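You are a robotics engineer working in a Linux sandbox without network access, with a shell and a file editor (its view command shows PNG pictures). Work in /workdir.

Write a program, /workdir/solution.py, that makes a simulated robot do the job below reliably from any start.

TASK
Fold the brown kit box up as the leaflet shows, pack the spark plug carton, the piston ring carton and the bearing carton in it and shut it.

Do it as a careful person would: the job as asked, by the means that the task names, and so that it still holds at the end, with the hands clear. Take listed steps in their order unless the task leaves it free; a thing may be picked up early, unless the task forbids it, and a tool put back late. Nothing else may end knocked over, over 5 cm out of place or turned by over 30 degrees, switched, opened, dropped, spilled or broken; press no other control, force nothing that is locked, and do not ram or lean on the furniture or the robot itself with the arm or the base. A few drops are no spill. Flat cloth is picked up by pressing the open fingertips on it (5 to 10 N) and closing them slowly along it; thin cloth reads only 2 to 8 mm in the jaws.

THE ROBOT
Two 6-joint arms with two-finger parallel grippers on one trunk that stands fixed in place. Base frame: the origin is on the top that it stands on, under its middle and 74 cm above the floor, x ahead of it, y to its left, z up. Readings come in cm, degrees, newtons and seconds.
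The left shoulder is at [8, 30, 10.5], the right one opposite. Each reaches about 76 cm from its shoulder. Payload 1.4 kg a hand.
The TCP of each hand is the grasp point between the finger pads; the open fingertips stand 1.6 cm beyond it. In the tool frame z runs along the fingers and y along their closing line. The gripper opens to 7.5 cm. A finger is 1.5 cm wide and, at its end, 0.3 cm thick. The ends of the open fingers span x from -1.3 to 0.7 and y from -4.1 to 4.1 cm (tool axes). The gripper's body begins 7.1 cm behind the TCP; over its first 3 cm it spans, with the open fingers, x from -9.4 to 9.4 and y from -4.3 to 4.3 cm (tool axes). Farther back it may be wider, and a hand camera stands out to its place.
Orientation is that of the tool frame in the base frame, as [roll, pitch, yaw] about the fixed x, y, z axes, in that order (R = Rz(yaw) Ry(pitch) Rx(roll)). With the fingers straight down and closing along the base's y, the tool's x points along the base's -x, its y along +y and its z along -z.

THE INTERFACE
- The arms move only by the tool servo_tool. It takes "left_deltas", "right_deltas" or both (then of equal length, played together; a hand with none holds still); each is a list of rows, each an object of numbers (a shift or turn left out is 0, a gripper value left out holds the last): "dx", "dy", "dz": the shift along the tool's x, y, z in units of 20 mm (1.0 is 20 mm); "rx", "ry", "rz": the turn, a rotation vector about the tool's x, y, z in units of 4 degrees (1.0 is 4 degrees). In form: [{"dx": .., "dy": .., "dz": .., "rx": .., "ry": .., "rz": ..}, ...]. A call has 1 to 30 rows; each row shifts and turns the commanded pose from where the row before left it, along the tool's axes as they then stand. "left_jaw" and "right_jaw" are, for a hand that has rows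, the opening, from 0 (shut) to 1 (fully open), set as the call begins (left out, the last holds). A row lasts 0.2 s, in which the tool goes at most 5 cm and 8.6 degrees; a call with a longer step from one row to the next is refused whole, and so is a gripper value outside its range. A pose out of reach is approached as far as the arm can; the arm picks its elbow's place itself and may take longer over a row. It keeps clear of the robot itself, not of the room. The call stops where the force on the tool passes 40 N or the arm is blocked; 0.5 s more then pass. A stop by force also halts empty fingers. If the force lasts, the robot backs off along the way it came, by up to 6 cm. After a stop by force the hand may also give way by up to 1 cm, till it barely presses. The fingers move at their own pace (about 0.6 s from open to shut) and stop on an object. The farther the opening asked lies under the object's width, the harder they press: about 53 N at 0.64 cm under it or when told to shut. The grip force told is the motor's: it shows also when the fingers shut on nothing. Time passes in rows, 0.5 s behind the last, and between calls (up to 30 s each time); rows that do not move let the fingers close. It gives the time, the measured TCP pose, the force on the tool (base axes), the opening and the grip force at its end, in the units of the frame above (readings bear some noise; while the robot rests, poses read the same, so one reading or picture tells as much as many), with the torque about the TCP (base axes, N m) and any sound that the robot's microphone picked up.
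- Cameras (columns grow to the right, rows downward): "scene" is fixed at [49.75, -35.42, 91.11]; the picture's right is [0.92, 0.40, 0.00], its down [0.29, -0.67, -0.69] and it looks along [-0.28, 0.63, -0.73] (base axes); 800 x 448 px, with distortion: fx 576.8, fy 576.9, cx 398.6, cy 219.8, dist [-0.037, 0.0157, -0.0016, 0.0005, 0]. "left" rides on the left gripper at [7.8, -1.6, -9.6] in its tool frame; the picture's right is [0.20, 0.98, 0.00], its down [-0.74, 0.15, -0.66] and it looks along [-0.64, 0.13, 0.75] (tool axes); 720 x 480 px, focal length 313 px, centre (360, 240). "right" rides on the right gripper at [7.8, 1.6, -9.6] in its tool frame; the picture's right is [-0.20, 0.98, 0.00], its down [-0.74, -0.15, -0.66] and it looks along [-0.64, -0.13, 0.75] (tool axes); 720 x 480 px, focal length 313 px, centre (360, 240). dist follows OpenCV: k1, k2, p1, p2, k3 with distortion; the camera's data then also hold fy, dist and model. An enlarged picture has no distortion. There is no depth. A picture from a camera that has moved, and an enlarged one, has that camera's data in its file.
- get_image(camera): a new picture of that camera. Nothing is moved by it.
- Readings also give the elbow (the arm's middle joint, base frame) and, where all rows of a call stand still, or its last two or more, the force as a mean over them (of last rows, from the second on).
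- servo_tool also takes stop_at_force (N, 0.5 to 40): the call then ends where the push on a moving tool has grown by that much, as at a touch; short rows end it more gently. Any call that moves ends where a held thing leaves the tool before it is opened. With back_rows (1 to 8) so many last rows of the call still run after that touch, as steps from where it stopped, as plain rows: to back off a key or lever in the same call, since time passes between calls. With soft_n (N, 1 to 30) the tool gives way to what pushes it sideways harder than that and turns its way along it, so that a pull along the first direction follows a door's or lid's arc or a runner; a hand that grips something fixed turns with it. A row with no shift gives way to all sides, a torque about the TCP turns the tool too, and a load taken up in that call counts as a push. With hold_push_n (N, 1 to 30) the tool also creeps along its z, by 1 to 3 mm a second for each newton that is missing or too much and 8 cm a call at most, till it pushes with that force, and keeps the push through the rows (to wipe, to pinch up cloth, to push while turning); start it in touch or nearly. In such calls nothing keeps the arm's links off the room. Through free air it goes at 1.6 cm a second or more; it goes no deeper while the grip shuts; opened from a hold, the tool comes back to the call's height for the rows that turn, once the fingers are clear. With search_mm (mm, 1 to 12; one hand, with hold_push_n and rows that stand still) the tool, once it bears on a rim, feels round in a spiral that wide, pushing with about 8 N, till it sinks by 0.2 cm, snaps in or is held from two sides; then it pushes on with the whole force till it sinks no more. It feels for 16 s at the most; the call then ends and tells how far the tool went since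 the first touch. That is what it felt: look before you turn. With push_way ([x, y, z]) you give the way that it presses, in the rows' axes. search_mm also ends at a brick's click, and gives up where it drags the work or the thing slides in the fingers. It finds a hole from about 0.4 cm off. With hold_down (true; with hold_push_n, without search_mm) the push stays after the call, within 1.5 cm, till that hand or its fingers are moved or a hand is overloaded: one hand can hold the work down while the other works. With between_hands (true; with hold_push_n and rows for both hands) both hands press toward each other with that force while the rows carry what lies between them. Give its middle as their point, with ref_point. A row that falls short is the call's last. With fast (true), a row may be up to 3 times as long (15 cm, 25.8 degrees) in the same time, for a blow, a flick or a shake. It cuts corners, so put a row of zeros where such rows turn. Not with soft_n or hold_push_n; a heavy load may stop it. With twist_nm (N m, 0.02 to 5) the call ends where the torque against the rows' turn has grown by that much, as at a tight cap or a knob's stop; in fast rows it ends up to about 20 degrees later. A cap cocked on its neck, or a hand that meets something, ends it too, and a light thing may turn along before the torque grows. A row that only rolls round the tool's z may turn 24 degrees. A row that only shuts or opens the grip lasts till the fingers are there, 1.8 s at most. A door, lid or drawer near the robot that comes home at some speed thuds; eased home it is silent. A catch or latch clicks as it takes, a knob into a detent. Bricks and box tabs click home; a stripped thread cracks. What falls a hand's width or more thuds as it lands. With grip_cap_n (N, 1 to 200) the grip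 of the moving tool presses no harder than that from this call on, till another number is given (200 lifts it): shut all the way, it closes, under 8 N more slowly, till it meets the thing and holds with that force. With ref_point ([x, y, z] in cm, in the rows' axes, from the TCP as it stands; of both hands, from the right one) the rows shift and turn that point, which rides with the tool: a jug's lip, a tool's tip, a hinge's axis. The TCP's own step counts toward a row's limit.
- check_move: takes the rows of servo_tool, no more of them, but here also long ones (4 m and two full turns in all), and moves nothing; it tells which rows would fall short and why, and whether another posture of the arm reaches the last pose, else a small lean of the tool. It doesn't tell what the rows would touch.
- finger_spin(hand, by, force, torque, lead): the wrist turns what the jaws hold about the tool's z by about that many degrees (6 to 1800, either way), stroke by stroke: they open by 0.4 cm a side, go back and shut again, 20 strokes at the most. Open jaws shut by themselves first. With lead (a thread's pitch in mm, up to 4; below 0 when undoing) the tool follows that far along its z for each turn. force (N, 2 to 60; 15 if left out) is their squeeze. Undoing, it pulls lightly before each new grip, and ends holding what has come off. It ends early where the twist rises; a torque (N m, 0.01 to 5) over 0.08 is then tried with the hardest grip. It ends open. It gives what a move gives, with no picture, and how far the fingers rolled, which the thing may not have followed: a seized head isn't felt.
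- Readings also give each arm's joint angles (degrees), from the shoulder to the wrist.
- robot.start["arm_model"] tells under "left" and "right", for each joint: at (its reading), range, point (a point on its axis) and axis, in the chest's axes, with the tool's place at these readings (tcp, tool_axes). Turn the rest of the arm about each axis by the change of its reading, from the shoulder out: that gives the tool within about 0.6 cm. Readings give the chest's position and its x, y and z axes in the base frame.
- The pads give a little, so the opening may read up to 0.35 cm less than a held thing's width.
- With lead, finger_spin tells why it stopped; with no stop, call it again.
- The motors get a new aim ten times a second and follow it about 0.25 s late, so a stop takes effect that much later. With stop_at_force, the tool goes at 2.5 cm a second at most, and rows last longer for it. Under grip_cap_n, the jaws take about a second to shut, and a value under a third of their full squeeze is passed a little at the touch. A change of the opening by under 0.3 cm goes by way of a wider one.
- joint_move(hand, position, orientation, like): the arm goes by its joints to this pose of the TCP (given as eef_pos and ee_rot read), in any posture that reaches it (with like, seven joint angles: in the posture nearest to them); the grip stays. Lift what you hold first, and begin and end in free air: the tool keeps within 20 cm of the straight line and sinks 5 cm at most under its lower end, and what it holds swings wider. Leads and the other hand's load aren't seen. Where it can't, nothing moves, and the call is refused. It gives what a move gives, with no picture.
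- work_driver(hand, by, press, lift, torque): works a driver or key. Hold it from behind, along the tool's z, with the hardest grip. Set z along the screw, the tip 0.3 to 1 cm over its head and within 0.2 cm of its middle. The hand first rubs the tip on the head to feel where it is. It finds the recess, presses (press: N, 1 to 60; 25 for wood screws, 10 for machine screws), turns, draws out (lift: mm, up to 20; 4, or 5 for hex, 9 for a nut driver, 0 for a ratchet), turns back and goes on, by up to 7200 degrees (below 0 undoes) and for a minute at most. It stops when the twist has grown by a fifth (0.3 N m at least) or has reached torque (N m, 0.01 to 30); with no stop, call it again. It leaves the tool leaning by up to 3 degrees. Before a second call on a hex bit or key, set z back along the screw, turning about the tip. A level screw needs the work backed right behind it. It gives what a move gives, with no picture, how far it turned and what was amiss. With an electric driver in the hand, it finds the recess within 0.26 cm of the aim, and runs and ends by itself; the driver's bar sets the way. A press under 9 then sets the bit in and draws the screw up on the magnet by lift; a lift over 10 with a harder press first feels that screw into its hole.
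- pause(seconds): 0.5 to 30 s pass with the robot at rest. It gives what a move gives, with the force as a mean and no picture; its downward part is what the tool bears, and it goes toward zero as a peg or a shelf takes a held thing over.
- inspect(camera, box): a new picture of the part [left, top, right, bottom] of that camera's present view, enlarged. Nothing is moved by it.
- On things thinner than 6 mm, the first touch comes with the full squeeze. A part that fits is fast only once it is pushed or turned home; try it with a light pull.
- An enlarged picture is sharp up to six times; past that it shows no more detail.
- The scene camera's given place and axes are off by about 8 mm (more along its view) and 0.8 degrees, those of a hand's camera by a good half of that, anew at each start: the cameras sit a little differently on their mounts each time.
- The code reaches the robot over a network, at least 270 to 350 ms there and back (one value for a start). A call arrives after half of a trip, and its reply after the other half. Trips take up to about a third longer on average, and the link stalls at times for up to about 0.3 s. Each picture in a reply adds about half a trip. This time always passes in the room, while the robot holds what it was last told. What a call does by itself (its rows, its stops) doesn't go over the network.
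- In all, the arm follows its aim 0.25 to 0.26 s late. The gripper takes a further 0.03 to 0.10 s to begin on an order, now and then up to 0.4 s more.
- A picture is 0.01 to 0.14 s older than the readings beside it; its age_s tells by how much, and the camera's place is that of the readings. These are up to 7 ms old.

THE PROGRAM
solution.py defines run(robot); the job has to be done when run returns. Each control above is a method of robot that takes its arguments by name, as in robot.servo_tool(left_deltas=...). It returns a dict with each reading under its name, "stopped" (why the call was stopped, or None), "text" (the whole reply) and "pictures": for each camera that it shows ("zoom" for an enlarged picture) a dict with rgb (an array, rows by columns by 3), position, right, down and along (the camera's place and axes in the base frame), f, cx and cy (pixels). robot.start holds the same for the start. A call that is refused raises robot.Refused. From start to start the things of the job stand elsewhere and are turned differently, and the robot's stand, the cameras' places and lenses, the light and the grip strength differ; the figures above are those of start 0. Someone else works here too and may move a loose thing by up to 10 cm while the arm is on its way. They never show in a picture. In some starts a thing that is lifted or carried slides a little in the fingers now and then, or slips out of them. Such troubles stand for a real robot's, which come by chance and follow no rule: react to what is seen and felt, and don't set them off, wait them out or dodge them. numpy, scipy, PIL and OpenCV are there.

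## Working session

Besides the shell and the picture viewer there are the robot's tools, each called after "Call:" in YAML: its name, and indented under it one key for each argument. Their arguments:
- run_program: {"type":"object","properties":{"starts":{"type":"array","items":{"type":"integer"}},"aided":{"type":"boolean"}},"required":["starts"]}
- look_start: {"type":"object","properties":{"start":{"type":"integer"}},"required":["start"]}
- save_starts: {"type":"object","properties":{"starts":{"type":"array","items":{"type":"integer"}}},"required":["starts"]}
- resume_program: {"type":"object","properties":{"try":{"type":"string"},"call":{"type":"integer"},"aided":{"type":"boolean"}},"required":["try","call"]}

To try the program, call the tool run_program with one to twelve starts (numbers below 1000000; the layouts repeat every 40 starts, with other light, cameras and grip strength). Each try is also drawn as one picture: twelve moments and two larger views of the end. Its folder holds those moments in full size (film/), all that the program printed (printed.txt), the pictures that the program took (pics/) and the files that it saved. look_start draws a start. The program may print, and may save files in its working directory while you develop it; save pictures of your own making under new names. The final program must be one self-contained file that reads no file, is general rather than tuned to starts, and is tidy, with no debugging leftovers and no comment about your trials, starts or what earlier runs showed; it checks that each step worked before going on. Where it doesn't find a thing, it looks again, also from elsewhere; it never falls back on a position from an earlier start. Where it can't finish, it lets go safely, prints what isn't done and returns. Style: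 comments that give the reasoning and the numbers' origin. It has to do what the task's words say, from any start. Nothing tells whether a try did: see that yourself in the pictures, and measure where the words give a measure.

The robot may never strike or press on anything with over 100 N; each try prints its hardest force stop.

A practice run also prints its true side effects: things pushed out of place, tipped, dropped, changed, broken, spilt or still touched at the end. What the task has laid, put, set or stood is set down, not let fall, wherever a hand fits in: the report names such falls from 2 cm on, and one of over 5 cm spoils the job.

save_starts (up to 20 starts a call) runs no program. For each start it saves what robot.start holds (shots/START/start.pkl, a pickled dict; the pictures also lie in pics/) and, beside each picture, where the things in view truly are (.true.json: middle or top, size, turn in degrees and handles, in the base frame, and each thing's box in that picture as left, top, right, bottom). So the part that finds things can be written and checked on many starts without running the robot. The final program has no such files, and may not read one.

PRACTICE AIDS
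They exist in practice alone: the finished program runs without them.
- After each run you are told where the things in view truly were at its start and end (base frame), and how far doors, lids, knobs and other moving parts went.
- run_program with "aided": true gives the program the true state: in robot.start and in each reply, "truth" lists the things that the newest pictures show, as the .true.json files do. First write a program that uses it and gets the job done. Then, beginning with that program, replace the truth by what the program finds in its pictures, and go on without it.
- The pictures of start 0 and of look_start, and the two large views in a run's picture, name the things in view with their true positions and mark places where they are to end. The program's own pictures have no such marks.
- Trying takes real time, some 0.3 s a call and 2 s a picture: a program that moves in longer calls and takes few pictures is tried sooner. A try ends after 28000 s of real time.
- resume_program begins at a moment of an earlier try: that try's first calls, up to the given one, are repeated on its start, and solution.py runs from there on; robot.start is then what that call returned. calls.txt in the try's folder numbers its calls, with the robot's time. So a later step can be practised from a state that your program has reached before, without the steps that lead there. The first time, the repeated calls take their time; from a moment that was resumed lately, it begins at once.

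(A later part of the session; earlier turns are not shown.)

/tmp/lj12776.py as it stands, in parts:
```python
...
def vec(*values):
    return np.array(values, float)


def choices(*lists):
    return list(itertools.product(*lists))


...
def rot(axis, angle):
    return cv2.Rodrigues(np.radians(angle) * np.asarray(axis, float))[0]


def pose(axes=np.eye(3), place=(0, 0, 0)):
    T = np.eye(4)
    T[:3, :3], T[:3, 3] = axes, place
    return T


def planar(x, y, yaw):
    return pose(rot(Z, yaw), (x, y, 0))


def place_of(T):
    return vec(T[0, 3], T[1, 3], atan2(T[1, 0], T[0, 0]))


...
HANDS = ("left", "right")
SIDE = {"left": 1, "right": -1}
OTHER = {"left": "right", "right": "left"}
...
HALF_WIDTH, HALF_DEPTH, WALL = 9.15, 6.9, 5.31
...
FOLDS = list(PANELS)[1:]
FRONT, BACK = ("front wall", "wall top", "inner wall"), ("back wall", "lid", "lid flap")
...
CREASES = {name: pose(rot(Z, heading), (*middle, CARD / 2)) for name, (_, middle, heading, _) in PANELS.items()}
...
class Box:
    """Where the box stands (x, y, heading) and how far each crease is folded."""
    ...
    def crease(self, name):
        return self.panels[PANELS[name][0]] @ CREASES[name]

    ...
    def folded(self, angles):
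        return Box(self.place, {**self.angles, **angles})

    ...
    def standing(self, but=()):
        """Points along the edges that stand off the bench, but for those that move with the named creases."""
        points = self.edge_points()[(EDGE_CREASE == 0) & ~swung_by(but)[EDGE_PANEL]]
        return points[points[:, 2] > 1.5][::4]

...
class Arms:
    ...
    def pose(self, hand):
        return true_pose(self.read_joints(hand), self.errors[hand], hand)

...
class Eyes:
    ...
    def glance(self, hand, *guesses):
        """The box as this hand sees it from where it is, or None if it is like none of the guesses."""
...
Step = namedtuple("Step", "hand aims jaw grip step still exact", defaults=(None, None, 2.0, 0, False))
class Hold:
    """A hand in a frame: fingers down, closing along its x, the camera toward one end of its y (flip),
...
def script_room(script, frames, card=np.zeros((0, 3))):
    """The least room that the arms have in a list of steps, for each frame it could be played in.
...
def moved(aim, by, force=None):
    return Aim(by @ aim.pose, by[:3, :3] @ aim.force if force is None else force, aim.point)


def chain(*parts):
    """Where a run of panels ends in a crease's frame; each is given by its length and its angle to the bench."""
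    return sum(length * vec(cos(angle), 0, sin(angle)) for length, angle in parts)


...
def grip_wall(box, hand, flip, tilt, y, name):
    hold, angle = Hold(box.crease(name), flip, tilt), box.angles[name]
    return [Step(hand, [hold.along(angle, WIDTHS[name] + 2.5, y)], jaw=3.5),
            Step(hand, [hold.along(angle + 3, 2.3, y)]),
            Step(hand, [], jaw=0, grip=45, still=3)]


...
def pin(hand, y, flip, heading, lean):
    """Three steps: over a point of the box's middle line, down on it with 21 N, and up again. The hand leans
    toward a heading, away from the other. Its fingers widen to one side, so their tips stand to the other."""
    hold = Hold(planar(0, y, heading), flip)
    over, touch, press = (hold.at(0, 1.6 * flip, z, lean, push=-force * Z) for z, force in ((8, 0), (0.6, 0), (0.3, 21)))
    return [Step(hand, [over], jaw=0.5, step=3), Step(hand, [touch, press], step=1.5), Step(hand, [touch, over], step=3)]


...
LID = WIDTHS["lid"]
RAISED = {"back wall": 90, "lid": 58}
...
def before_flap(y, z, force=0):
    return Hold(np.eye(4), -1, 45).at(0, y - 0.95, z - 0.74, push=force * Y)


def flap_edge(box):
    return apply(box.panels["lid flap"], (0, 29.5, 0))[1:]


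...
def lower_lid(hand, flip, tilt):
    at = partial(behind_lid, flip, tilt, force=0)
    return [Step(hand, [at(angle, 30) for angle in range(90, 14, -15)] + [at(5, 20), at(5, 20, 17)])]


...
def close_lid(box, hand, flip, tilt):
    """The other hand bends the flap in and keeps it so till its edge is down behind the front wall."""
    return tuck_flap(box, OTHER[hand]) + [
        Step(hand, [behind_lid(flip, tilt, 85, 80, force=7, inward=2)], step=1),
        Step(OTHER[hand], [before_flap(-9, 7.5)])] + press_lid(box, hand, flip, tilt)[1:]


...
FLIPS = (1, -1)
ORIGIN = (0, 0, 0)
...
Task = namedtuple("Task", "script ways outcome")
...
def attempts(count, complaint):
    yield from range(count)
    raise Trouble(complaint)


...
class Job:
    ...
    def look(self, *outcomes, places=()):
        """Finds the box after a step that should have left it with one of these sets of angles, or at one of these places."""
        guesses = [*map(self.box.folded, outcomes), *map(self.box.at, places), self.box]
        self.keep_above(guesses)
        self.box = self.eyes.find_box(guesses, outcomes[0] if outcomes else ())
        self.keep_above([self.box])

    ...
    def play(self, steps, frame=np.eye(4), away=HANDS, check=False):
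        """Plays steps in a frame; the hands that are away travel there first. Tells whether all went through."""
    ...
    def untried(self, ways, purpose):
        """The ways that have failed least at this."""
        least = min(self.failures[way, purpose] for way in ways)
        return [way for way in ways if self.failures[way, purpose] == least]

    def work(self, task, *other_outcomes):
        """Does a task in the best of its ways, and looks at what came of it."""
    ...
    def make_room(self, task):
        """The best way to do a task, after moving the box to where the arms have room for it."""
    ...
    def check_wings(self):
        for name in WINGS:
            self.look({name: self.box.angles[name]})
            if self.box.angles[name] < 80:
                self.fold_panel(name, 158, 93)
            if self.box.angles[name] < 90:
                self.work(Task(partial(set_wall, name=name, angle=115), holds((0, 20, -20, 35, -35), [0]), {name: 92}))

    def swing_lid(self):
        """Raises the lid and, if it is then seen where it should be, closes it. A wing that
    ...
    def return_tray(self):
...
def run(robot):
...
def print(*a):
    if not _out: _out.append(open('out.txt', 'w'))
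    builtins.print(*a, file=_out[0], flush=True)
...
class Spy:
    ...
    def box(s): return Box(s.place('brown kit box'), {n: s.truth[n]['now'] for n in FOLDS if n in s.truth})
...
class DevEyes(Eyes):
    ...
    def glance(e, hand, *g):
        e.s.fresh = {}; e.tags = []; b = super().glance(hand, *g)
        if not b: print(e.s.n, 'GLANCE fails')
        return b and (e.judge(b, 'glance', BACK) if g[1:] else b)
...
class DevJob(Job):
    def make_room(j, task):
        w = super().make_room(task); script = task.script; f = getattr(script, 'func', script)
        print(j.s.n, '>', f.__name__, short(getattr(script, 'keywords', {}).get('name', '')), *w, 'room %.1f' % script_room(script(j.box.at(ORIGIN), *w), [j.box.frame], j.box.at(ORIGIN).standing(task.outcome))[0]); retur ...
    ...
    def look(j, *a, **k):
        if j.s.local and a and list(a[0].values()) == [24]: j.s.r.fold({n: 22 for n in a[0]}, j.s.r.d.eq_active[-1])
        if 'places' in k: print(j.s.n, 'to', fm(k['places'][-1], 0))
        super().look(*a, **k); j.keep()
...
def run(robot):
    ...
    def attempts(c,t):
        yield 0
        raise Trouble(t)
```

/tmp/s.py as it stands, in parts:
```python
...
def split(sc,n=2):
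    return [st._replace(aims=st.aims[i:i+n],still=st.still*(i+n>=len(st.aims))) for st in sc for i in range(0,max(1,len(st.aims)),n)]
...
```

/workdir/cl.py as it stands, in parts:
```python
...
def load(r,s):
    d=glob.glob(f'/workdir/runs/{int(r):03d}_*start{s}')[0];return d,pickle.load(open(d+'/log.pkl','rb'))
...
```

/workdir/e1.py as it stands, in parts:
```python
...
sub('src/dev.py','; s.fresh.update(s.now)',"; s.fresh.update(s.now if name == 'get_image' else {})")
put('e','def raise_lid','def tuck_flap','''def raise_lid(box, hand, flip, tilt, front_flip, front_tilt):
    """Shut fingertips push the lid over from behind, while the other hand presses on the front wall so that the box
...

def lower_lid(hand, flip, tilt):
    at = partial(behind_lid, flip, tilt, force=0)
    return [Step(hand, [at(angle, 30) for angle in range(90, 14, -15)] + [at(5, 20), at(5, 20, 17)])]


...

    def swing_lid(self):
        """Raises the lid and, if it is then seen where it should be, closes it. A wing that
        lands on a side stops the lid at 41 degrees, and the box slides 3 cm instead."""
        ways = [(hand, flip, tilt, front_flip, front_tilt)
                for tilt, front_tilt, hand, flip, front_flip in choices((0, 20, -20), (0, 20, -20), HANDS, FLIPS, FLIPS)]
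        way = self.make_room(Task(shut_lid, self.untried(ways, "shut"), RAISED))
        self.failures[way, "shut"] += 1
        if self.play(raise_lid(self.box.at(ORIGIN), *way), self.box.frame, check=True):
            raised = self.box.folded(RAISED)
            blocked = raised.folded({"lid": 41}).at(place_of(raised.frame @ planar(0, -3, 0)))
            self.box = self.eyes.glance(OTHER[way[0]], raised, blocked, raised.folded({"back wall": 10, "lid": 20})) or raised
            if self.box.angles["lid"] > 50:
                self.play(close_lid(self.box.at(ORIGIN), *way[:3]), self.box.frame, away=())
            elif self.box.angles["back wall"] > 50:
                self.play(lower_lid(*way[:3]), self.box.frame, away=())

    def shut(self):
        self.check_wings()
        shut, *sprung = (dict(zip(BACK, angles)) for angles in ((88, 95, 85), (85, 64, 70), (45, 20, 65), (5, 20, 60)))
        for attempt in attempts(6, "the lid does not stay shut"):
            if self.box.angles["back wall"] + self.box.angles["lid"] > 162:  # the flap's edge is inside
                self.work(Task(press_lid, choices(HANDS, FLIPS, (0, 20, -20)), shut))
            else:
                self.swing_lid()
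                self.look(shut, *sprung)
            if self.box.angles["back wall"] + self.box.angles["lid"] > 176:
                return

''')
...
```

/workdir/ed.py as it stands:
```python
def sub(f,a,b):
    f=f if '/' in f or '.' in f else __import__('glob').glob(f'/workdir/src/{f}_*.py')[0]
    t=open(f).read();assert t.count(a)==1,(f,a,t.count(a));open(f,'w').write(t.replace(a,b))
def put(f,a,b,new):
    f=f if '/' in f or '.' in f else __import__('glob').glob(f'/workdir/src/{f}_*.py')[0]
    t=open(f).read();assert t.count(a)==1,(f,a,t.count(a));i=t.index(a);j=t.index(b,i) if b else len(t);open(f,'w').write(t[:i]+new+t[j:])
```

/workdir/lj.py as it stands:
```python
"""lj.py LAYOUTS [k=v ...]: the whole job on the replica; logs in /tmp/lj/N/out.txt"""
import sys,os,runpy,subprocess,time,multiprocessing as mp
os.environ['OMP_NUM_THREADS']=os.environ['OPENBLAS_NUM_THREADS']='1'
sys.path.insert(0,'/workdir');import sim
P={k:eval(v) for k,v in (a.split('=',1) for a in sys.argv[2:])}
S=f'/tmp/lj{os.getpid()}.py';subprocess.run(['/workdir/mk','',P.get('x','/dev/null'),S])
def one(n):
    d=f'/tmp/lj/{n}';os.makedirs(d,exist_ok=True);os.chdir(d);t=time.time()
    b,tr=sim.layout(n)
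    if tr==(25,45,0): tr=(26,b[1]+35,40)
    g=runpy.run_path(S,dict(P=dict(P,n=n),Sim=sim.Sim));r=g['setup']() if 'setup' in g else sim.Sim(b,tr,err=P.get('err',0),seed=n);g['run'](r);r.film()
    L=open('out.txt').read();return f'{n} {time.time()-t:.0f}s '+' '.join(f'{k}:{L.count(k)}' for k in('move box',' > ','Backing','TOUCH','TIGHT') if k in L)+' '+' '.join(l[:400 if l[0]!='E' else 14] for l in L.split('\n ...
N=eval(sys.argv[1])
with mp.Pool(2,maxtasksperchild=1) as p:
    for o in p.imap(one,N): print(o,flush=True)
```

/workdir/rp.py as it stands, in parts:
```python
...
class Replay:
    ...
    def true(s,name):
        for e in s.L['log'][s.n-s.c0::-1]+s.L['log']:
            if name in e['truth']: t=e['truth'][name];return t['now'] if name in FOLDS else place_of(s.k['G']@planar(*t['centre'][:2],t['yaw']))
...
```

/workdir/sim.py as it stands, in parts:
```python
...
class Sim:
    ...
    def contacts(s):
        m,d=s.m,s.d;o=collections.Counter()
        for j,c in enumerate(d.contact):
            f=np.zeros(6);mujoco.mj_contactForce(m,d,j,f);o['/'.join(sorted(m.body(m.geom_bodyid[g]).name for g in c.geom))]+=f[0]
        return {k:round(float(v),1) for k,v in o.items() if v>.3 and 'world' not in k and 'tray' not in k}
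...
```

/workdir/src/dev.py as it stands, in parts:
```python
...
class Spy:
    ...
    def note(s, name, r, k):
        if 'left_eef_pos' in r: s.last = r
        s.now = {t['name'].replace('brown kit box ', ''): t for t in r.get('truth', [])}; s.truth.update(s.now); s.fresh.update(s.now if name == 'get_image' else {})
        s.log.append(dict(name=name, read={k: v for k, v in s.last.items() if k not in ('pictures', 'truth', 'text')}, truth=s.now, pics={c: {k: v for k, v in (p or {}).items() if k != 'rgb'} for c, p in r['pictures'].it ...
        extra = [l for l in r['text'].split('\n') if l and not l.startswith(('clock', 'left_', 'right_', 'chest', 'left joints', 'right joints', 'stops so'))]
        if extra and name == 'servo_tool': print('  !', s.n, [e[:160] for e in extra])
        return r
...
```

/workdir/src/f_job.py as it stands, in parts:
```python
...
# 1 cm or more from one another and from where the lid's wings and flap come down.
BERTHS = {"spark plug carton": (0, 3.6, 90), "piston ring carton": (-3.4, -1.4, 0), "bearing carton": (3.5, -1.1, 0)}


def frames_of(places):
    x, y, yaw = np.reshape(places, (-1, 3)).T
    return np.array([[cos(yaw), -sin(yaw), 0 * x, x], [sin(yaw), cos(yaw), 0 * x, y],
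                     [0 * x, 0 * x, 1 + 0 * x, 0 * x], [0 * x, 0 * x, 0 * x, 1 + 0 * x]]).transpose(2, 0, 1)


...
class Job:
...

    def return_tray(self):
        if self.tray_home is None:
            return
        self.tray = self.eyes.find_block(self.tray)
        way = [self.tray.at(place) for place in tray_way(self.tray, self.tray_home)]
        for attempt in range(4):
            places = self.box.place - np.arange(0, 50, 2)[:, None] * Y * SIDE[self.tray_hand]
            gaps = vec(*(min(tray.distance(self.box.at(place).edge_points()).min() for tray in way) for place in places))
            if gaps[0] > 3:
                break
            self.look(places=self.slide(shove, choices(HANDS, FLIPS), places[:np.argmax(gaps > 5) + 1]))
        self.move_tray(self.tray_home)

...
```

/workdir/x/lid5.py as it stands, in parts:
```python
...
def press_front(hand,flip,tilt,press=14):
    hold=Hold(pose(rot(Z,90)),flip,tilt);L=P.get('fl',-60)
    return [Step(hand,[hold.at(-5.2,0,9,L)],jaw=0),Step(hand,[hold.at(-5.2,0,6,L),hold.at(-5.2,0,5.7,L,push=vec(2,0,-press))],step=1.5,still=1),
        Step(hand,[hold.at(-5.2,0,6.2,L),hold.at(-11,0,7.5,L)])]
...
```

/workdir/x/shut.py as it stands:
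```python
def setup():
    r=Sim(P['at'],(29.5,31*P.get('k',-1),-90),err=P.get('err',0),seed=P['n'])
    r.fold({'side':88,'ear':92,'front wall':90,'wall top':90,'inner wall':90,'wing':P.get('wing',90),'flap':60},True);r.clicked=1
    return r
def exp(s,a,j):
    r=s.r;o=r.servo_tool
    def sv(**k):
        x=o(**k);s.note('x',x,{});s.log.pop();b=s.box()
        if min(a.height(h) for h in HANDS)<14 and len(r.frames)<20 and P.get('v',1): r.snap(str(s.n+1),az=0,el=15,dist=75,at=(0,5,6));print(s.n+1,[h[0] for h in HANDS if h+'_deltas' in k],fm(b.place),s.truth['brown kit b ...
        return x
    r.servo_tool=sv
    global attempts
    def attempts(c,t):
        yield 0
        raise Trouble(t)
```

```bash
cd /workdir && python3 - <<'E'
from ed import *
put('e','def raise_lid(','def lower_lid(','''def press_front(hand, flip, tilt):
    """Three steps like those of pin, but on the front wall's top, since the cartons cover the floor."""
    at = partial(Hold(pose(rot(Z, 90)), flip, tilt).at, lean=-60)
    return [Step(hand, [at(-5.2, 0, 9)], jaw=0),
            Step(hand, [at(-5.2, 0, 6), at(-5.2, 0, 5.7, push=(2, 0, -14))], step=1.5, still=1),
            Step(hand, [at(-5.2, 0, 6.2), at(-11, 0, 7.5)])]


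def lead_lid(box, hand, flip, tilt, *front):
    """No finger gets under a flat lid, so it is led up by its flap till the back wall is at 45 degrees."""
    hold, start = Hold(CREASES["back wall"], flip, tilt), [box.angles[name] for name in BACK]
    *down, up = press_front(OTHER[hand], *front)

    def at(wall, lid, flap, force=0, along=2.3):
        place = chain((WALL, wall), (LID, wall + lid), (along, wall + lid + flap))
        return hold.at(*place, 90 - wall - lid - flap, push=chain((force, wall + 90)))

    return down + grip_wall(box, hand, flip, tilt, 0, "lid flap") + [
        Step(hand, [at(*each) for each in np.linspace((*start, 1), (45, 14, 35, 2), 6)], still=10),
        Step(hand, [at(30, 8, 55, 1), at(16, 0, 85), at(16, 0, 68)]),
        Step(hand, [], jaw=3.5, still=1),
        Step(hand, [at(16, 0, 62, along=7)]), up]


def raise_lid(box, hand, flip, tilt, *front):
    """Shut fingertips push the lid over from behind, while the other hand keeps the box from tipping. At the end
    that hand has let go, so a wing that misses the box cannot be crushed, and waits before the flap."""
    at, wall, lid = partial(behind_lid, flip, tilt), box.angles["back wall"], box.angles["lid"]
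    *down, up = press_front(OTHER[hand], *front)
    start, (y, z) = at(wall, lid, 11, 2.4, 0), flap_edge(box.folded(RAISED))
    bend = max(lid + 9, 25)
    raising = [Step(hand, [moved(start, planar(0, 5, 0)), start], jaw=0),
               Step(hand, [at(*each) for each in np.linspace((wall, lid, 11), (90, bend, 9.5), 5)] + [at(91, max(bend, 42))])]
    return (down + raising + [up] if wall + lid < 125 else raising[:1]) + [
        Step(hand, [at(90, 60)], step=1, still=1),
        Step(OTHER[hand], [before_flap(y - 4, z - 1)], jaw=4)]


''')
put('f','    def swing_lid(','    def return_tray(','''    def swing_lid(self):
        """Raises the lid and, if it is then seen where it should be, closes it. A wing that
        lands on a side stops the lid at 41 degrees, and the box slides 3 cm instead."""
        way = self.make_room(Task(shut_lid, self.untried(LID_WAYS, "shut"), RAISED))
        self.failures[way, "shut"] += 1
        if self.play(raise_lid(self.box.at(ORIGIN), *way), self.box.frame, check=True):
            raised = self.box.folded(RAISED)
            blocked = raised.folded({"lid": 41}).at(place_of(raised.frame @ planar(0, -3, 0)))
            self.box = self.eyes.glance(OTHER[way[0]], raised, blocked, self.box) or raised
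            if self.box.angles["back wall"] > 70:
                free = self.box.angles["lid"] > 50
                self.play(close_lid(self.box.at(ORIGIN), *way[:3]) if free else lower_lid(*way[:3]), self.box.frame, away=())

    def shut(self):
        self.check_wings()
        shut, *sprung, led = (dict(zip(BACK, angles)) for angles in ((88, 95, 85), (85, 64, 70), (45, 20, 65), (16, 0, 60)))
        for attempt in attempts(8, "the lid does not stay shut"):
            if self.box.angles["back wall"] + self.box.angles["lid"] > 162:  # the flap's edge is inside
                self.work(Task(press_lid, choices(HANDS, FLIPS, (0, 20, -20)), shut))
            elif self.box.crease("lid flap")[2, 3] < 3.3:
                self.work(Task(lead_lid, LID_WAYS, led))
            else:
                self.swing_lid()
                self.look(shut, *sprung)
            if self.box.angles["back wall"] + self.box.angles["lid"] > 176:
                return

''')
sub('f','''def frames_of(places):''','''LID_WAYS = [(hand, flip, tilt, front_flip, front_tilt)
            for tilt, front_tilt, hand, flip, front_flip in choices((0, 20, -20), (0, 20, -20), HANDS, FLIPS, FLIPS)]


def frames_of(places):''')
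sub('f','''(3.5, -1.1, 0)}


LID''','''(3.5, -1.1, 0)}
LID''')
E
cat > /tmp/t1.py <<'E'
import runpy,subprocess,numpy as np,time
subprocess.run('cat /workdir/src/[a-g]_*.py > /tmp/fin.py',shell=True)
globals().update(runpy.run_path('/tmp/fin.py'))
A={n:(90 if any(k in n for k in('side','ear','front wall','top','inner','wing')) else 0) for n in FOLDS};A['lid flap']=63
b=Box(ORIGIN,A)
places=vec(*choices(range(16,35,2),range(-10,25,2),range(140,230,8)))
F=frames_of(places)
for name,f,bb,out in (('lead',lead_lid,b,BACK),('shut',shut_lid,b.folded({'back wall':16}),RAISED)):
  best=np.full(len(places),-9.)
  for tilt,ft,flip,ff in choices((0,20,-20,35,-35),(0,20,-20),FLIPS,FLIPS):
    r=script_room(f(bb,'right',flip,tilt,ff,ft),F,bb.standing(out));best=np.maximum(best,r)
    if r.max()>1.5: print(name,flip,tilt,ff,ft,round(r.max(),1),places[r.argmax()],(r>1.5).sum(),(r>3).sum())
  globals()[name]=best
m=np.minimum(lead,shut);print(m.max(),places[m.argmax()],(m>1.5).sum(),(lead>1.5).sum(),(shut>1.5).sum())
E
python3 /tmp/t1.py
```

```text
lead -1 20 1 0 3.0 [ 26. -10. 204.] 55 1
lead -1 20 -1 0 4.6 [ 32. -10. 196.] 242 116
lead -1 20 1 20 3.8 [ 28. -10. 204.] 66 9
lead -1 20 -1 20 4.4 [ 34.  -8. 188.] 173 64
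lead -1 20 1 -20 3.4 [ 28.  -8. 204.] 34 3
lead -1 20 -1 -20 4.6 [ 32. -10. 196.] 238 137
lead -1 35 1 0 3.3 [ 28. -10. 212.] 62 4
lead -1 35 -1 0 8.3 [ 34.  -4. 188.] 276 170
lead 1 35 -1 20 2.6 [ 30.  14. 172.] 18 0
lead -1 35 1 20 4.5 [ 30. -10. 204.] 69 15
lead -1 35 -1 20 6.5 [ 34.   6. 180.] 230 112
lead -1 35 1 -20 3.4 [ 28.  -8. 204.] 38 4
lead -1 35 -1 -20 8.0 [ 30. -10. 196.] 231 156
shut -1 0 -1 0 2.2 [ 26.   8. 180.] 89 0
shut -1 0 -1 20 2.2 [ 32.  14. 180.] 78 0
shut -1 0 -1 -20 2.2 [ 26.   4. 180.] 30 0
shut -1 20 1 0 1.9 [ 24.  -6. 188.] 1 0
shut -1 20 -1 0 2.6 [ 32.  12. 180.] 155 0
shut -1 20 1 20 2.0 [ 32.  -6. 188.] 7 0
shut -1 20 -1 20 2.6 [ 32.  12. 180.] 127 0
shut -1 20 -1 -20 2.5 [ 26.   6. 188.] 96 0
shut -1 35 1 0 1.9 [ 26.  -8. 188.] 21 0
shut -1 35 -1 0 2.4 [ 28.   4. 188.] 169 0
shut -1 35 1 20 2.0 [ 32.  -6. 188.] 36 0
shut -1 35 -1 20 2.4 [ 30.   8. 188.] 133 0
shut -1 35 1 -20 1.6 [ 22.  -6. 196.] 6 0
shut -1 35 -1 -20 2.4 [ 28.   4. 188.] 126 0
2.6395833611324733 [ 32.  12. 180.] 219 421 241
```

```bash
cd /workdir && python3 - <<'E'
from ed import *
put('f','LID_WAYS = ','\n\n\ndef frames_of','''LID_WAYS = [(hand, SIDE[hand], -tilt * SIDE[hand], SIDE[hand], front_tilt)
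            for tilt, front_tilt, hand in choices((20, 35), (0, 20, -20), HANDS)]''')
sub('x/shut.py','''        yield 0
''','''        yield from range(P.get('tries',2))
''')
E
python3 lj.py [101,102,103,104] first=8 last=8 x="'x/shut.py'" at="(29,-9,-6)" wing=95 err=.4; cut -c1-150 /tmp/lj/101/out.txt; for n in 102 103 104; do grep -v "^[0-9]* \[" /tmp/lj/$n/out.txt | cut -c1-150; done
```

```text
101 35s  > :2 TROUBLE the lid does not stay shut END clock 88 l
102 33s  > :2 TROUBLE the lid does not stay shut END clock 92 l
103 37s  > :2 TROUBLE the lid does not stay shut END clock 88 l
104 36s  > :2 TROUBLE the lid does not stay shut END clock 89 l
== 8 shut the lid call 13 clock 19
14 ['l'] [29.2,-9.1,-6] 0 [0, 0, 59] {'left front ear/wall top': 21.7, 'inner wall/left front ear': 11.1, 'right front ear/wall top': 516.5, 'inner wa
15 look [29.2,-9.1,-6] llw=95
16 ['l'] [29.2,-9.1,-6] 0 [0, 0, 59] {'left front ear/wall top': 9.2, 'inner wall/left front ear': 4.7, 'right front ear/wall top': 515.0, 'inner wall
17 look [29.2,-9.1,-5] rlw=95
17 > lead_lid  left 1 -35 1 0 room 4.2
19 ['r'] [29.2,-9.1,-5] 0 [0, 0, 59] {'left front ear/wall top': 1.4, 'inner wall/left front ear': 0.7, 'right front ear/wall top': 514.7, 'inner wall
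20 ['r'] [29.2,-9.1,-5] 0 [0, 0, 59] {'right front ear/wall top': 467.8, 'right finger-1/wall top': 14.6}
21 ['l'] [29.2,-9,-5] 0 [0, 0, 59] {'front wall/right front ear': 24.6, 'right front ear/wall top': 979.8, 'right finger-1/wall top': 15.0}
22 ['l'] [29.2,-9,-5] 0 [0, 0, 59] {'front wall/right front ear': 43.7, 'right front ear/wall top': 988.1, 'right finger-1/wall top': 15.0}
23 ['l'] [29.2,-9,-5] 0 [0, 0, 59] {'front wall/right front ear': 65.6, 'right front ear/wall top': 997.6, 'right finger-1/wall top': 14.2}
24 ['l'] [29.2,-9.6,-4] 0 [0, 1, 62] {'front wall/right front ear': 58.0, 'right front ear/wall top': 979.2, 'right finger-1/wall top': 19.9, 'left fi
25 ['l'] [29.3,-11.9,-5] 28 [5, 8, 56] {'front wall/right front ear': 186.3, 'right front ear/wall top': 938.6, 'right finger-1/wall top': 5.9, 'inner
26 ['l'] [29.3,-11.7,-5] 22 [-11, -4, 71] {'front wall/right front ear': 187.4, 'right front ear/wall top': 926.4, 'right finger-1/wall top': 10.6, 'i
27 ['l'] [29.5,-11.9,-6] 26 [-13, -9, 57] {'front wall/right front ear': 90.6, 'right front ear/wall top': 803.8, 'right finger-1/wall top': 7.2, 'inn
28 ['l'] [29.4,-11.5,-5] 32 [-10, -5, 52] {'front wall/right front ear': 54.1, 'right front ear/wall top': 791.1, 'inner wall/right finger-1': 11.1, '
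29 ['r'] [29.1,-11,-6] 0 [0, 0, 52] {'front wall/right front ear': 42.7, 'right front ear/wall top': 801.0}
30 ['r'] [29.1,-11,-6] 0 [0, 0, 52] {'front wall/right front ear': 42.6, 'right front ear/wall top': 801.0}
31 ['l'] [29.1,-11,-6] 0 [0, 0, 52] {'front wall/right front ear': 42.6, 'right front ear/wall top': 801.0}
32 look [29.1,-11,-6] bw=0 lid=-0 lf=52
32 > lead_lid  left 1 -35 1 0 room 3.6
34 ['r'] [29.1,-11,-6] 0 [0, 0, 52] {'front wall/right front ear': 42.6, 'right front ear/wall top': 801.0}
35 ['r'] [29.1,-10.9,-6] 0 [0, 0, 52] {'left front ear/wall top': 0.4, 'front wall/right front ear': 153.8, 'right front ear/wall top': 816.5, 'right 
36 ['l'] [29.1,-10.6,-6] 0 [0, 0, 52] {'front wall/right front ear': 150.2, 'right front ear/wall top': 866.2, 'right finger-1/wall top': 13.2}
37 ['l'] [29.1,-10.6,-6] 0 [0, 0, 52] {'front wall/right front ear': 150.4, 'right front ear/wall top': 873.5, 'right finger-1/wall top': 13.3}
38 ['l'] [29.1,-10.6,-6] 0 [0, 0, 52] {'front wall/right front ear': 84.8, 'right front ear/wall top': 874.3, 'right finger-1/wall top': 14.0}
47 look [29.4,-12,-6] bw=0 lid=-0 lf=48
TROUBLE the lid does not stay shut
END clock 88 lfe=90 lbe=92 ls=90 llw=95 rfe=89 rbe=92 rs=88 rlw=95 iw=90 wt=90 fw=90 lf=48 lid=-0 bw=0
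== 8 shut the lid call 13 clock 19
15 look [29.2,-9.1,-6] llw=95
17 look [29.2,-9.1,-5] rlw=95
17 > lead_lid  left 1 -35 1 0 room 4.2
32 look [29,-9.3,-6] bw=0 lid=-0 lf=52
32 > lead_lid  left 1 -35 1 0 room 3.8
47 look [29.3,-9.1,-6] bw=0 lid=-0 lf=55
TROUBLE the lid does not stay shut
END clock 92 lfe=89 lbe=91 ls=88 llw=95 rfe=90 rbe=92 rs=90 rlw=95 iw=90 wt=90 fw=90 lf=55 lid=-0 bw=0
== 8 shut the lid call 13 clock 19
15 look [29.2,-9.1,-6] llw=95
17 look [29.2,-9.1,-5] rlw=95
17 > lead_lid  left 1 -35 1 0 room 4.2
32 look [29,-10.9,-6] bw=0 lid=-0 lf=48
32 > lead_lid  left 1 -35 1 0 room 3.5
47 look [28.9,-12,-6] bw=0 lid=-0 lf=51
TROUBLE the lid does not stay shut
END clock 88 lfe=90 lbe=91 ls=90 llw=95 rfe=89 rbe=92 rs=89 rlw=95 iw=90 wt=90 fw=90 lf=51 lid=-0 bw=0
== 8 shut the lid call 13 clock 19
15 look [29.2,-9.1,-6] llw=95
17 look [29.2,-9.1,-5] rlw=95
17 > lead_lid  left 1 -35 1 0 room 4.2
32 look [29.1,-10,-6] bw=0 lid=0 lf=51
32 > lead_lid  left 1 -35 1 0 room 3.7
47 look [29,-10.5,-5] bw=0 lid=-0 lf=52
TROUBLE the lid does not stay shut
END clock 89 lfe=90 lbe=91 ls=90 llw=95 rfe=90 rbe=92 rs=90 rlw=95 iw=90 wt=90 fw=90 lf=52 lid=-0 bw=0
```

```bash
cd /workdir && cat > tb.py <<'E'
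from cl import *
# tb.py RUN:START:lo:hi : true box pose over time
for a in sys.argv[1:]:
    r,s,lo,hi=a.split(':');d,L=load(r,s);o=[]
    for n,e in enumerate(L['log'],L['call']):
        if int(lo)<=n<=int(hi):
            t=e['truth'].get('brown kit box')
            o.append(f"{n}:{(t['centre'],t['yaw'],t.get('tilt')) if t else '-'}"+','.join(f"{k[:2]}{e['truth'][k]['now']:.0f}" for k in('back wall','lid','lid flap') if k in e['truth']))
    print(a,*[x.replace(' ','') for x in o])
E
python3 tb.py 55:0:682:692 55:7:736:746 55:9:680:690 55:19:716:726 55:24:762:772; python3 cl.py 55:0:683:692 | cut -c1-220; python3 - <<'E'
import json,glob
for t in json.load(open(glob.glob('/workdir/shots/0/pics/*scene*.true.json')[0]))['things'][:22]:
    if 'now' not in t: print(t)
E
```

```text
55:0:682:692 682:([28.1,7.1,0.2],-174.0,0)ba-0,li65 683:([28.1,7.1,0.2],-174.0,0)ba-0,li65 684:([28.1,7.1,0.2],-174.0,0)ba-0,li65 685:([28.0,7.1,0.2],-174.0,0)ba-0,li65 686:([28.0,7.1,0.2],-174.0,0)li0,li65 687:([28.0,7.1,0.2],-174.0,0)li0,li65 688:([28.0,7.1,0.2],-174.0,0)ba14,li-2 689:([28.0,7.1,0.2],-174.0,0)li-4,li56 690:([28.0,7.1,0.2],-174.0,0)li-2,li55 691:([28.0,7.1,0.2],-174.0,0)ba91,li42,li55 692:([28.0,7.2,0.2],-174.0,0)ba91,li42,li55
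55:7:736:746 736:([31.7,-12.3,0.2],-12.0,0)ba0 737:([31.7,-12.3,0.2],-12.0,0)ba0 738:([31.7,-12.3,0.2],-12.0,0)ba0 739:([31.7,-12.3,0.2],-12.0,0)ba0 740:([31.7,-12.3,0.2],-12.0,0)li65 741:([31.7,-12.3,0.2],-12.0,0)li-0,li65 742:([31.7,-12.3,0.2],-12.0,0)ba14 743:([31.7,-12.3,0.2],-12.0,0)li-3,li57 744:([31.7,-12.3,0.2],-12.0,0)li-2,li57 745:([31.7,-12.3,0.2],-12.0,0)ba90,li42,li57 746:([31.7,-12.4,0.2],-12.0,0)ba90,li42,li57
55:9:680:690 680:([29.1,8.2,0.2],-171.0,0)ba0 681:([29.1,8.2,0.2],-171.0,0)ba0 682:([29.1,8.2,0.2],-171.0,0)ba0 683:([29.1,8.2,0.2],-171.0,0)ba0 684:([29.1,8.2,0.2],-171.0,0)li-0,li63 685:([29.1,8.2,0.2],-171.0,0)li-0,li63 686:([29.1,8.1,0.2],-171.0,0)ba0 687:([29.1,8.1,0.2],-171.0,0)li-0,li63 688:([29.1,8.2,0.2],-171.0,0)li3,li64 689:([29.2,8.3,0.2],-170.0,0)ba-0 690:([29.2,8.3,0.2],-170.0,0)ba-0
55:19:716:726 716:([28.2,7.7,0.2],-172.0,0)ba-0,li0 717:([28.2,7.7,0.2],-172.0,0)ba-0,li0 718:([28.2,7.7,0.2],-172.0,0)ba-0,li0 719:([28.2,7.7,0.2],-172.0,0)ba-0,li0 720:([28.2,7.7,0.2],-172.0,0)ba-0,li0,li65 721:([28.2,7.7,0.2],-172.0,0)li0,li65 722:([28.2,7.7,0.2],-172.0,0)ba3,li0 723:([28.2,7.7,0.2],-172.0,0)li0,li65 724:([28.2,7.8,0.2],-171.0,0)li1,li65 725:([28.4,8.0,0.2],-170.0,0)ba2,li29 726:([28.4,8.0,0.2],-170.0,0)ba2,li29
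55:24:762:772 762:([30.1,-8.9,0.2],-5.0,0)ba0 763:([30.1,-8.9,0.2],-5.0,0)ba0 764:([30.1,-8.9,0.2],-5.0,0)ba0 765:([30.1,-8.9,0.2],-5.0,0)ba0 766:([30.1,-8.9,0.2],-5.0,0)li64 767:([30.1,-8.9,0.2],-5.0,0)li-0,li64 768:([30.1,-8.9,0.2],-5.0,0)li13,li75 769:([30.1,-8.9,0.2],-5.0,0)li-0,li64 770:([30.1,-8.9,0.2],-5.0,0)li-0,li64 771:([30.1,-8.9,0.2],-5.0,1)li40,li64 772:([30.1,-9.2,0.2],-5.0,0)ba91,li39,li64
55:0:683:692
  684 l [-0.07,-5.23,8.8] z [-0.01,0.87,-0.5] o 0.0 F [-2,-0,1] q [4,-8,139,29,31,17]
  685 l [0.08,-5.31,5.04] z [0,0.86,-0.52] o 0.0 F [-2,-2,14] q [4,-3,144,20,32,17]
  686 r [-0.52,30.1,9.25] z [-0.35,-0.69,-0.63] o 0.0 F [-0,2,0] q [-15,2,121,56,40,-4]
  687 r [-0.47,28.57,1.37] z [-0.34,-0.7,-0.63] o 0.0 F [0,1,1] q [-12,9,133,33,40,0]
  688 r [-0.17,7.79,17.38] z [-0.32,-0.81,-0.49] o 0.0 F [2,1,-1] q [27,-10,126,18,50,60]
  689 r [-0.45,26.8,6.66] z [-0.34,-0.83,-0.44] o 0.0 F [1,-2,3] q [-14,8,129,43,27,0]
  690 r [-0.42,23.5,1.87] z [-0.34,-0.83,-0.44] o 0.0 F [-2,2,-1] q [-7,11,141,14,28,15]
  691 r [-0.32,0.61,12.59] z [-0.34,-0.83,-0.44] o 0.0 F [3,1,1] q [39,-0,132,-8,59,69]
  692 l [0.09,-11.06,7.23] z [0,0.87,-0.5] o 0.0 F [3,2,0] q [-11,0,135,51,30,-12]
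{'name': 'brown kit box', 'centre': [22.0, 22.9, 0.2], 'size': [18.3, 13.8, 0.3], 'yaw': 112.0, 'tilt': 0, 'foot_top_z': [0.0, 0.3], 'box': [348, 269, 426, 352]}
{'name': 'spark plug carton', 'centre': [17.4, 61.5, 1.5], 'size': [8.6, 2.2, 2.2], 'yaw': 41.0, 'tilt': 0, 'foot_top_z': [0.4, 2.6], 'box': [422, 164, 461, 183]}
{'name': 'brown kit box inside', 'top': [21.9, 22.8, 0.3], 'size': [15.6, 10.1], 'yaw': 112.0}
{'name': 'piston ring carton', 'centre': [22.5, 55.7, 1.3], 'size': [5.6, 5.6, 1.7], 'yaw': 41.0, 'tilt': 0, 'foot_top_z': [0.4, 2.1], 'box': [437, 183, 469, 210]}
{'name': 'bearing carton', 'centre': [28.1, 49.3, 1.4], 'size': [4.4, 3.4, 2.0], 'yaw': 41.0, 'tilt': 0, 'foot_top_z': [0.4, 2.4], 'box': [455, 211, 479, 226]}
{'name': 'spares tray', 'centre': [22.8, 55.4, 0.5], 'size': [13.0, 25.0, 1.0], 'yaw': 41.0, 'tilt': 0, 'foot_top_z': [0.0, 1.0], 'box': [410, 161, 501, 246]}
```

```bash
cd /workdir && python3 - <<'E'
from ed import *
sub('e','''push=chain((force, wall + 90)))

    return down + grip''','''push=chain((force, wall + lid + 90), (-2.5 * force, wall + lid)))

    return down + grip''')
sub('x/shut.py','r.contacts())','{k:v for k,v in r.contacts().items() if "finger" in k or "lid" in k})')
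sub('x/shut.py','len(r.frames)<20','len(r.frames)<36')
sub('x/shut.py','<14 and','<14 and s.n>17 and')
E
python3 lj.py [101,102,103,104] first=8 last=8 x="'x/shut.py'" at="(29,-9,-6)" wing=95 err=.4; cut -c1-170 /tmp/lj/101/out.txt; for n in 102 103 104; do grep -v "^[0-9]* \[" /tmp/lj/$n/out.txt | tail -n +4| cut -c1-150; grep "^25 " /tmp/lj/$n/out.txt | cut -c1-60; done
```

```text
101 36s  > :2 TROUBLE the lid does not stay shut END clock 88 l
102 34s  > :2 TROUBLE the lid does not stay shut END clock 88 l
103 34s  > :2 TROUBLE the lid does not stay shut END clock 88 l
104 35s  > :2 TROUBLE the lid does not stay shut END clock 89 l
== 8 shut the lid call 13 clock 19
15 look [29.2,-9.1,-6] llw=95
17 look [29.2,-9.1,-5] rlw=95
17 > lead_lid  left 1 -35 1 0 room 4.2
19 ['r'] [29.2,-9.1,-5] 0 [0, 0, 59] {}
20 ['r'] [29.2,-9.1,-5] 0 [0, 0, 59] {'right finger-1/wall top': 14.6}
21 ['l'] [29.2,-9,-5] 0 [0, 0, 59] {'right finger-1/wall top': 15.0}
22 ['l'] [29.2,-9,-5] 0 [0, 0, 59] {'right finger-1/wall top': 15.0}
23 ['l'] [29.2,-9,-5] 0 [0, 0, 59] {'right finger-1/wall top': 14.2}
24 ['l'] [29.2,-9.6,-4] 0 [0, 1, 62] {'right finger-1/wall top': 19.9, 'left finger1/lid flap': 77.5, 'left finger-1/lid flap': 79.5}
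25 ['l'] [29,-10.5,-5] 6 [33, 22, 32] {'right finger-1/wall top': 14.0, 'left finger1/lid flap': 41.4, 'left finger-1/lid flap': 38.0}
26 ['l'] [29,-10.1,-5] 10 [4, 4, 66] {'right finger-1/wall top': 14.0, 'left finger1/lid flap': 41.8, 'left finger-1/lid flap': 42.3}
27 ['l'] [29,-10.1,-6] 10 [3, 1, 46] {'right finger-1/wall top': 14.5}
28 ['l'] [29,-10.1,-6] 10 [2, 0, 45] {'right finger-1/wall top': 14.4}
29 ['r'] [29,-11,-6] 0 [0, 0, 44] {}
30 ['r'] [29,-11,-6] 0 [0, 0, 44] {}
31 ['l'] [29,-11,-6] 0 [0, 0, 44] {}
32 look [29,-11,-6] bw=0 lid=-0 lf=44
32 > lead_lid  left 1 -20 1 0 room 2.1
34 ['r'] [29,-11,-6] 0 [0, 0, 44] {}
35 ['r'] [29,-11,-6] 0 [1, 0, 44] {'right finger-1/wall top': 14.7}
36 ['l'] [29,-10.9,-6] 0 [1, 0, 44] {'right finger-1/wall top': 14.6}
37 ['l'] [29,-10.9,-6] 0 [1, 0, 44] {'right finger-1/wall top': 14.6}
38 ['l'] [29,-10.9,-6] 0 [1, 0, 44] {'right finger-1/wall top': 14.6}
39 ['l'] [29.1,-11.1,-5] 0 [2, 0, 46] {'right finger-1/wall top': 25.2, 'left finger1/lid flap': 33.5, 'left finger-1/lid flap': 15.4}
40 ['l'] [28.8,-12.7,-6] 7 [33, 22, 31] {'right finger-1/wall top': 14.4, 'left finger-1/lid': 3.3, 'left finger1/lid flap': 43.3, 'left finger-1/lid flap': 43.9}
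41 ['l'] [28.9,-12.1,-6] 11 [2, 3, 66] {'right finger-1/wall top': 14.9, 'left finger-1/lid': 46.7, 'left finger1/lid flap': 74.4, 'left finger-1/lid flap': 9.1}
42 ['l'] [28.9,-12.1,-6] 12 [2, 0, 45] {'right finger-1/wall top': 14.4}
43 ['l'] [28.9,-12.1,-6] 12 [2, 0, 45] {'right finger-1/wall top': 14.6}
44 ['r'] [28.9,-12.9,-7] 0 [1, -1, 44] {}
45 ['r'] [28.9,-12.9,-7] 0 [1, -1, 44] {}
46 ['l'] [28.9,-12.9,-7] 0 [1, -1, 44] {}
47 look [28.9,-12.9,-7] bw=1 lid=-1 lf=44
TROUBLE the lid does not stay shut
END clock 88 lfe=90 lbe=92 ls=90 llw=95 rfe=90 rbe=92 rs=90 rlw=95 iw=90 wt=90 fw=90 lf=44 lid=-1 bw=1
17 > lead_lid  left 1 -35 1 0 room 4.2
32 look [28.8,-9.8,-6] bw=0 lid=-1 lf=47
32 > lead_lid  left 1 -35 1 0 room 3.5
47 look [29.1,-9.8,-6] bw=0 lid=-0 lf=51
TROUBLE the lid does not stay shut
END clock 88 lfe=90 lbe=91 ls=90 llw=95 rfe=90 rbe=92 rs=90 rlw=95 iw=90 wt=90 fw=90 lf=51 lid=-0 bw=0
25 ['l'] [28.9,-10.3,-5] 4 [29, 22, 38] {'right finger-1/wal
17 > lead_lid  left 1 -35 1 0 room 4.2
32 look [29,-11,-6] bw=1 lid=-1 lf=46
32 > lead_lid  left 1 -35 1 0 room 3.5
47 look [28.8,-12.7,-7] bw=1 lid=-1 lf=43
TROUBLE the lid does not stay shut
END clock 88 lfe=90 lbe=91 ls=90 llw=95 rfe=90 rbe=92 rs=90 rlw=95 iw=90 wt=90 fw=90 lf=43 lid=-1 bw=1
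25 ['l'] [29,-10.4,-5] 6 [33, 22, 32] {'right finger-1/wall 
17 > lead_lid  left 1 -35 1 0 room 4.2
32 look [28.8,-11.9,-8] bw=0 lid=-0 lf=43
32 > lead_lid  left 1 -20 1 0 room 2.1
47 look [28.4,-14.2,-10] bw=1 lid=-1 lf=39
TROUBLE the lid does not stay shut
END clock 89 lfe=90 lbe=91 ls=89 llw=95 rfe=90 rbe=91 rs=90 rlw=95 iw=90 wt=90 fw=90 lf=39 lid=-1 bw=1
25 ['l'] [28.7,-10.9,-6] 7 [29, 20, 37] {'right finger-1/wal
```

```bash
cd /workdir && python3 - <<'E'
from ed import *
put('e','def lead_lid(','def raise_lid(','''def lead_lid(box, hand, flip, tilt, pin_flip, lean):
    """Takes the flap and leads the back wall up by it, to 60 degrees, pulling so that the lid's own crease stays
    straight. It is left at 15: low enough to pack over, high enough for a finger to get under the lid."""
    hold, start = Hold(CREASES["back wall"], flip, tilt), [box.angles[name] for name in BACK]
    *down, up = pin(OTHER[hand], 2, pin_flip, -90, lean)

    def at(wall, lid, flap, force=0, along=2.6):
        place = chain((WALL, wall), (LID, wall + lid), (along, wall + lid + flap))
        return hold.at(*place, 90 - wall - lid - flap, push=chain((force, wall + 45)))

    return down + grip_wall(box, hand, flip, tilt, 0, "lid flap") + [
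        Step(hand, [at(*each) for each in np.linspace((*start, 1), (60, 12, 35, 3.5), 7)], still=10),
        Step(hand, [at(35, 5, 55, 1), at(14, -3, 90), at(14, -3, 66)]),
        Step(hand, [], jaw=3.5, still=1),
        Step(hand, [at(15, 0, 62, along=7)]), up]


''')
E
cat > /tmp/t1.py <<'E'
import runpy,subprocess,numpy as np,time
subprocess.run('cat /workdir/src/[a-g]_*.py > /tmp/fin.py',shell=True)
globals().update(runpy.run_path('/tmp/fin.py'))
A={n:(90 if any(k in n for k in('side','ear','front wall','top','inner','wing')) else 0) for n in FOLDS};A['lid flap']=63
b=Box(ORIGIN,A)
places=vec(*choices(range(16,35,2),range(-10,25,2),range(140,230,8)))
F=frames_of(places)
best=np.full(len(places),-9.)
for tilt,ft,flip,ff in choices((20,35,45,-35),(15,25,35),FLIPS,FLIPS):
    r=script_room(lead_lid(b,'right',flip,tilt,ff,ft),F,b.standing(BACK));best=np.maximum(best,r)
    if r.max()>1.5: print(flip,tilt,ff,ft,round(r.max(),1),places[r.argmax()],(r>1.5).sum(),(r>3).sum())
print((best>1.5).sum())
E
python3 /tmp/t1.py
```

```text
-1 20 1 15 2.1 [ 34. -10. 188.] 27 0
-1 20 -1 15 2.7 [ 18.  -6. 228.] 71 0
-1 20 1 25 2.9 [ 28.  -6. 204.] 113 0
-1 20 -1 25 3.3 [ 22.  -6. 220.] 107 5
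-1 20 1 35 1.9 [ 34.  -8. 188.] 23 0
-1 20 -1 35 1.7 [ 20.  -4. 228.] 47 0
-1 35 1 15 3.3 [ 30.   2. 196.] 334 67
-1 35 -1 15 2.1 [ 16. -10. 228.] 43 0
-1 35 1 25 4.4 [ 24.  10. 212.] 393 195
-1 35 -1 25 4.2 [ 20. -10. 228.] 243 20
-1 35 1 35 2.0 [ 26.   0. 196.] 235 0
-1 35 -1 35 1.7 [ 22.   8. 228.] 76 0
-1 45 1 15 3.7 [ 32. -10. 196.] 503 156
-1 45 -1 15 1.6 [ 16. -10. 228.] 4 0
-1 45 1 25 4.4 [ 24.  10. 196.] 520 267
-1 45 -1 25 3.7 [ 20. -10. 228.] 261 13
-1 45 1 35 2.0 [ 26.   0. 196.] 320 0
-1 45 -1 35 1.7 [ 22.   8. 228.] 86 0
624
```

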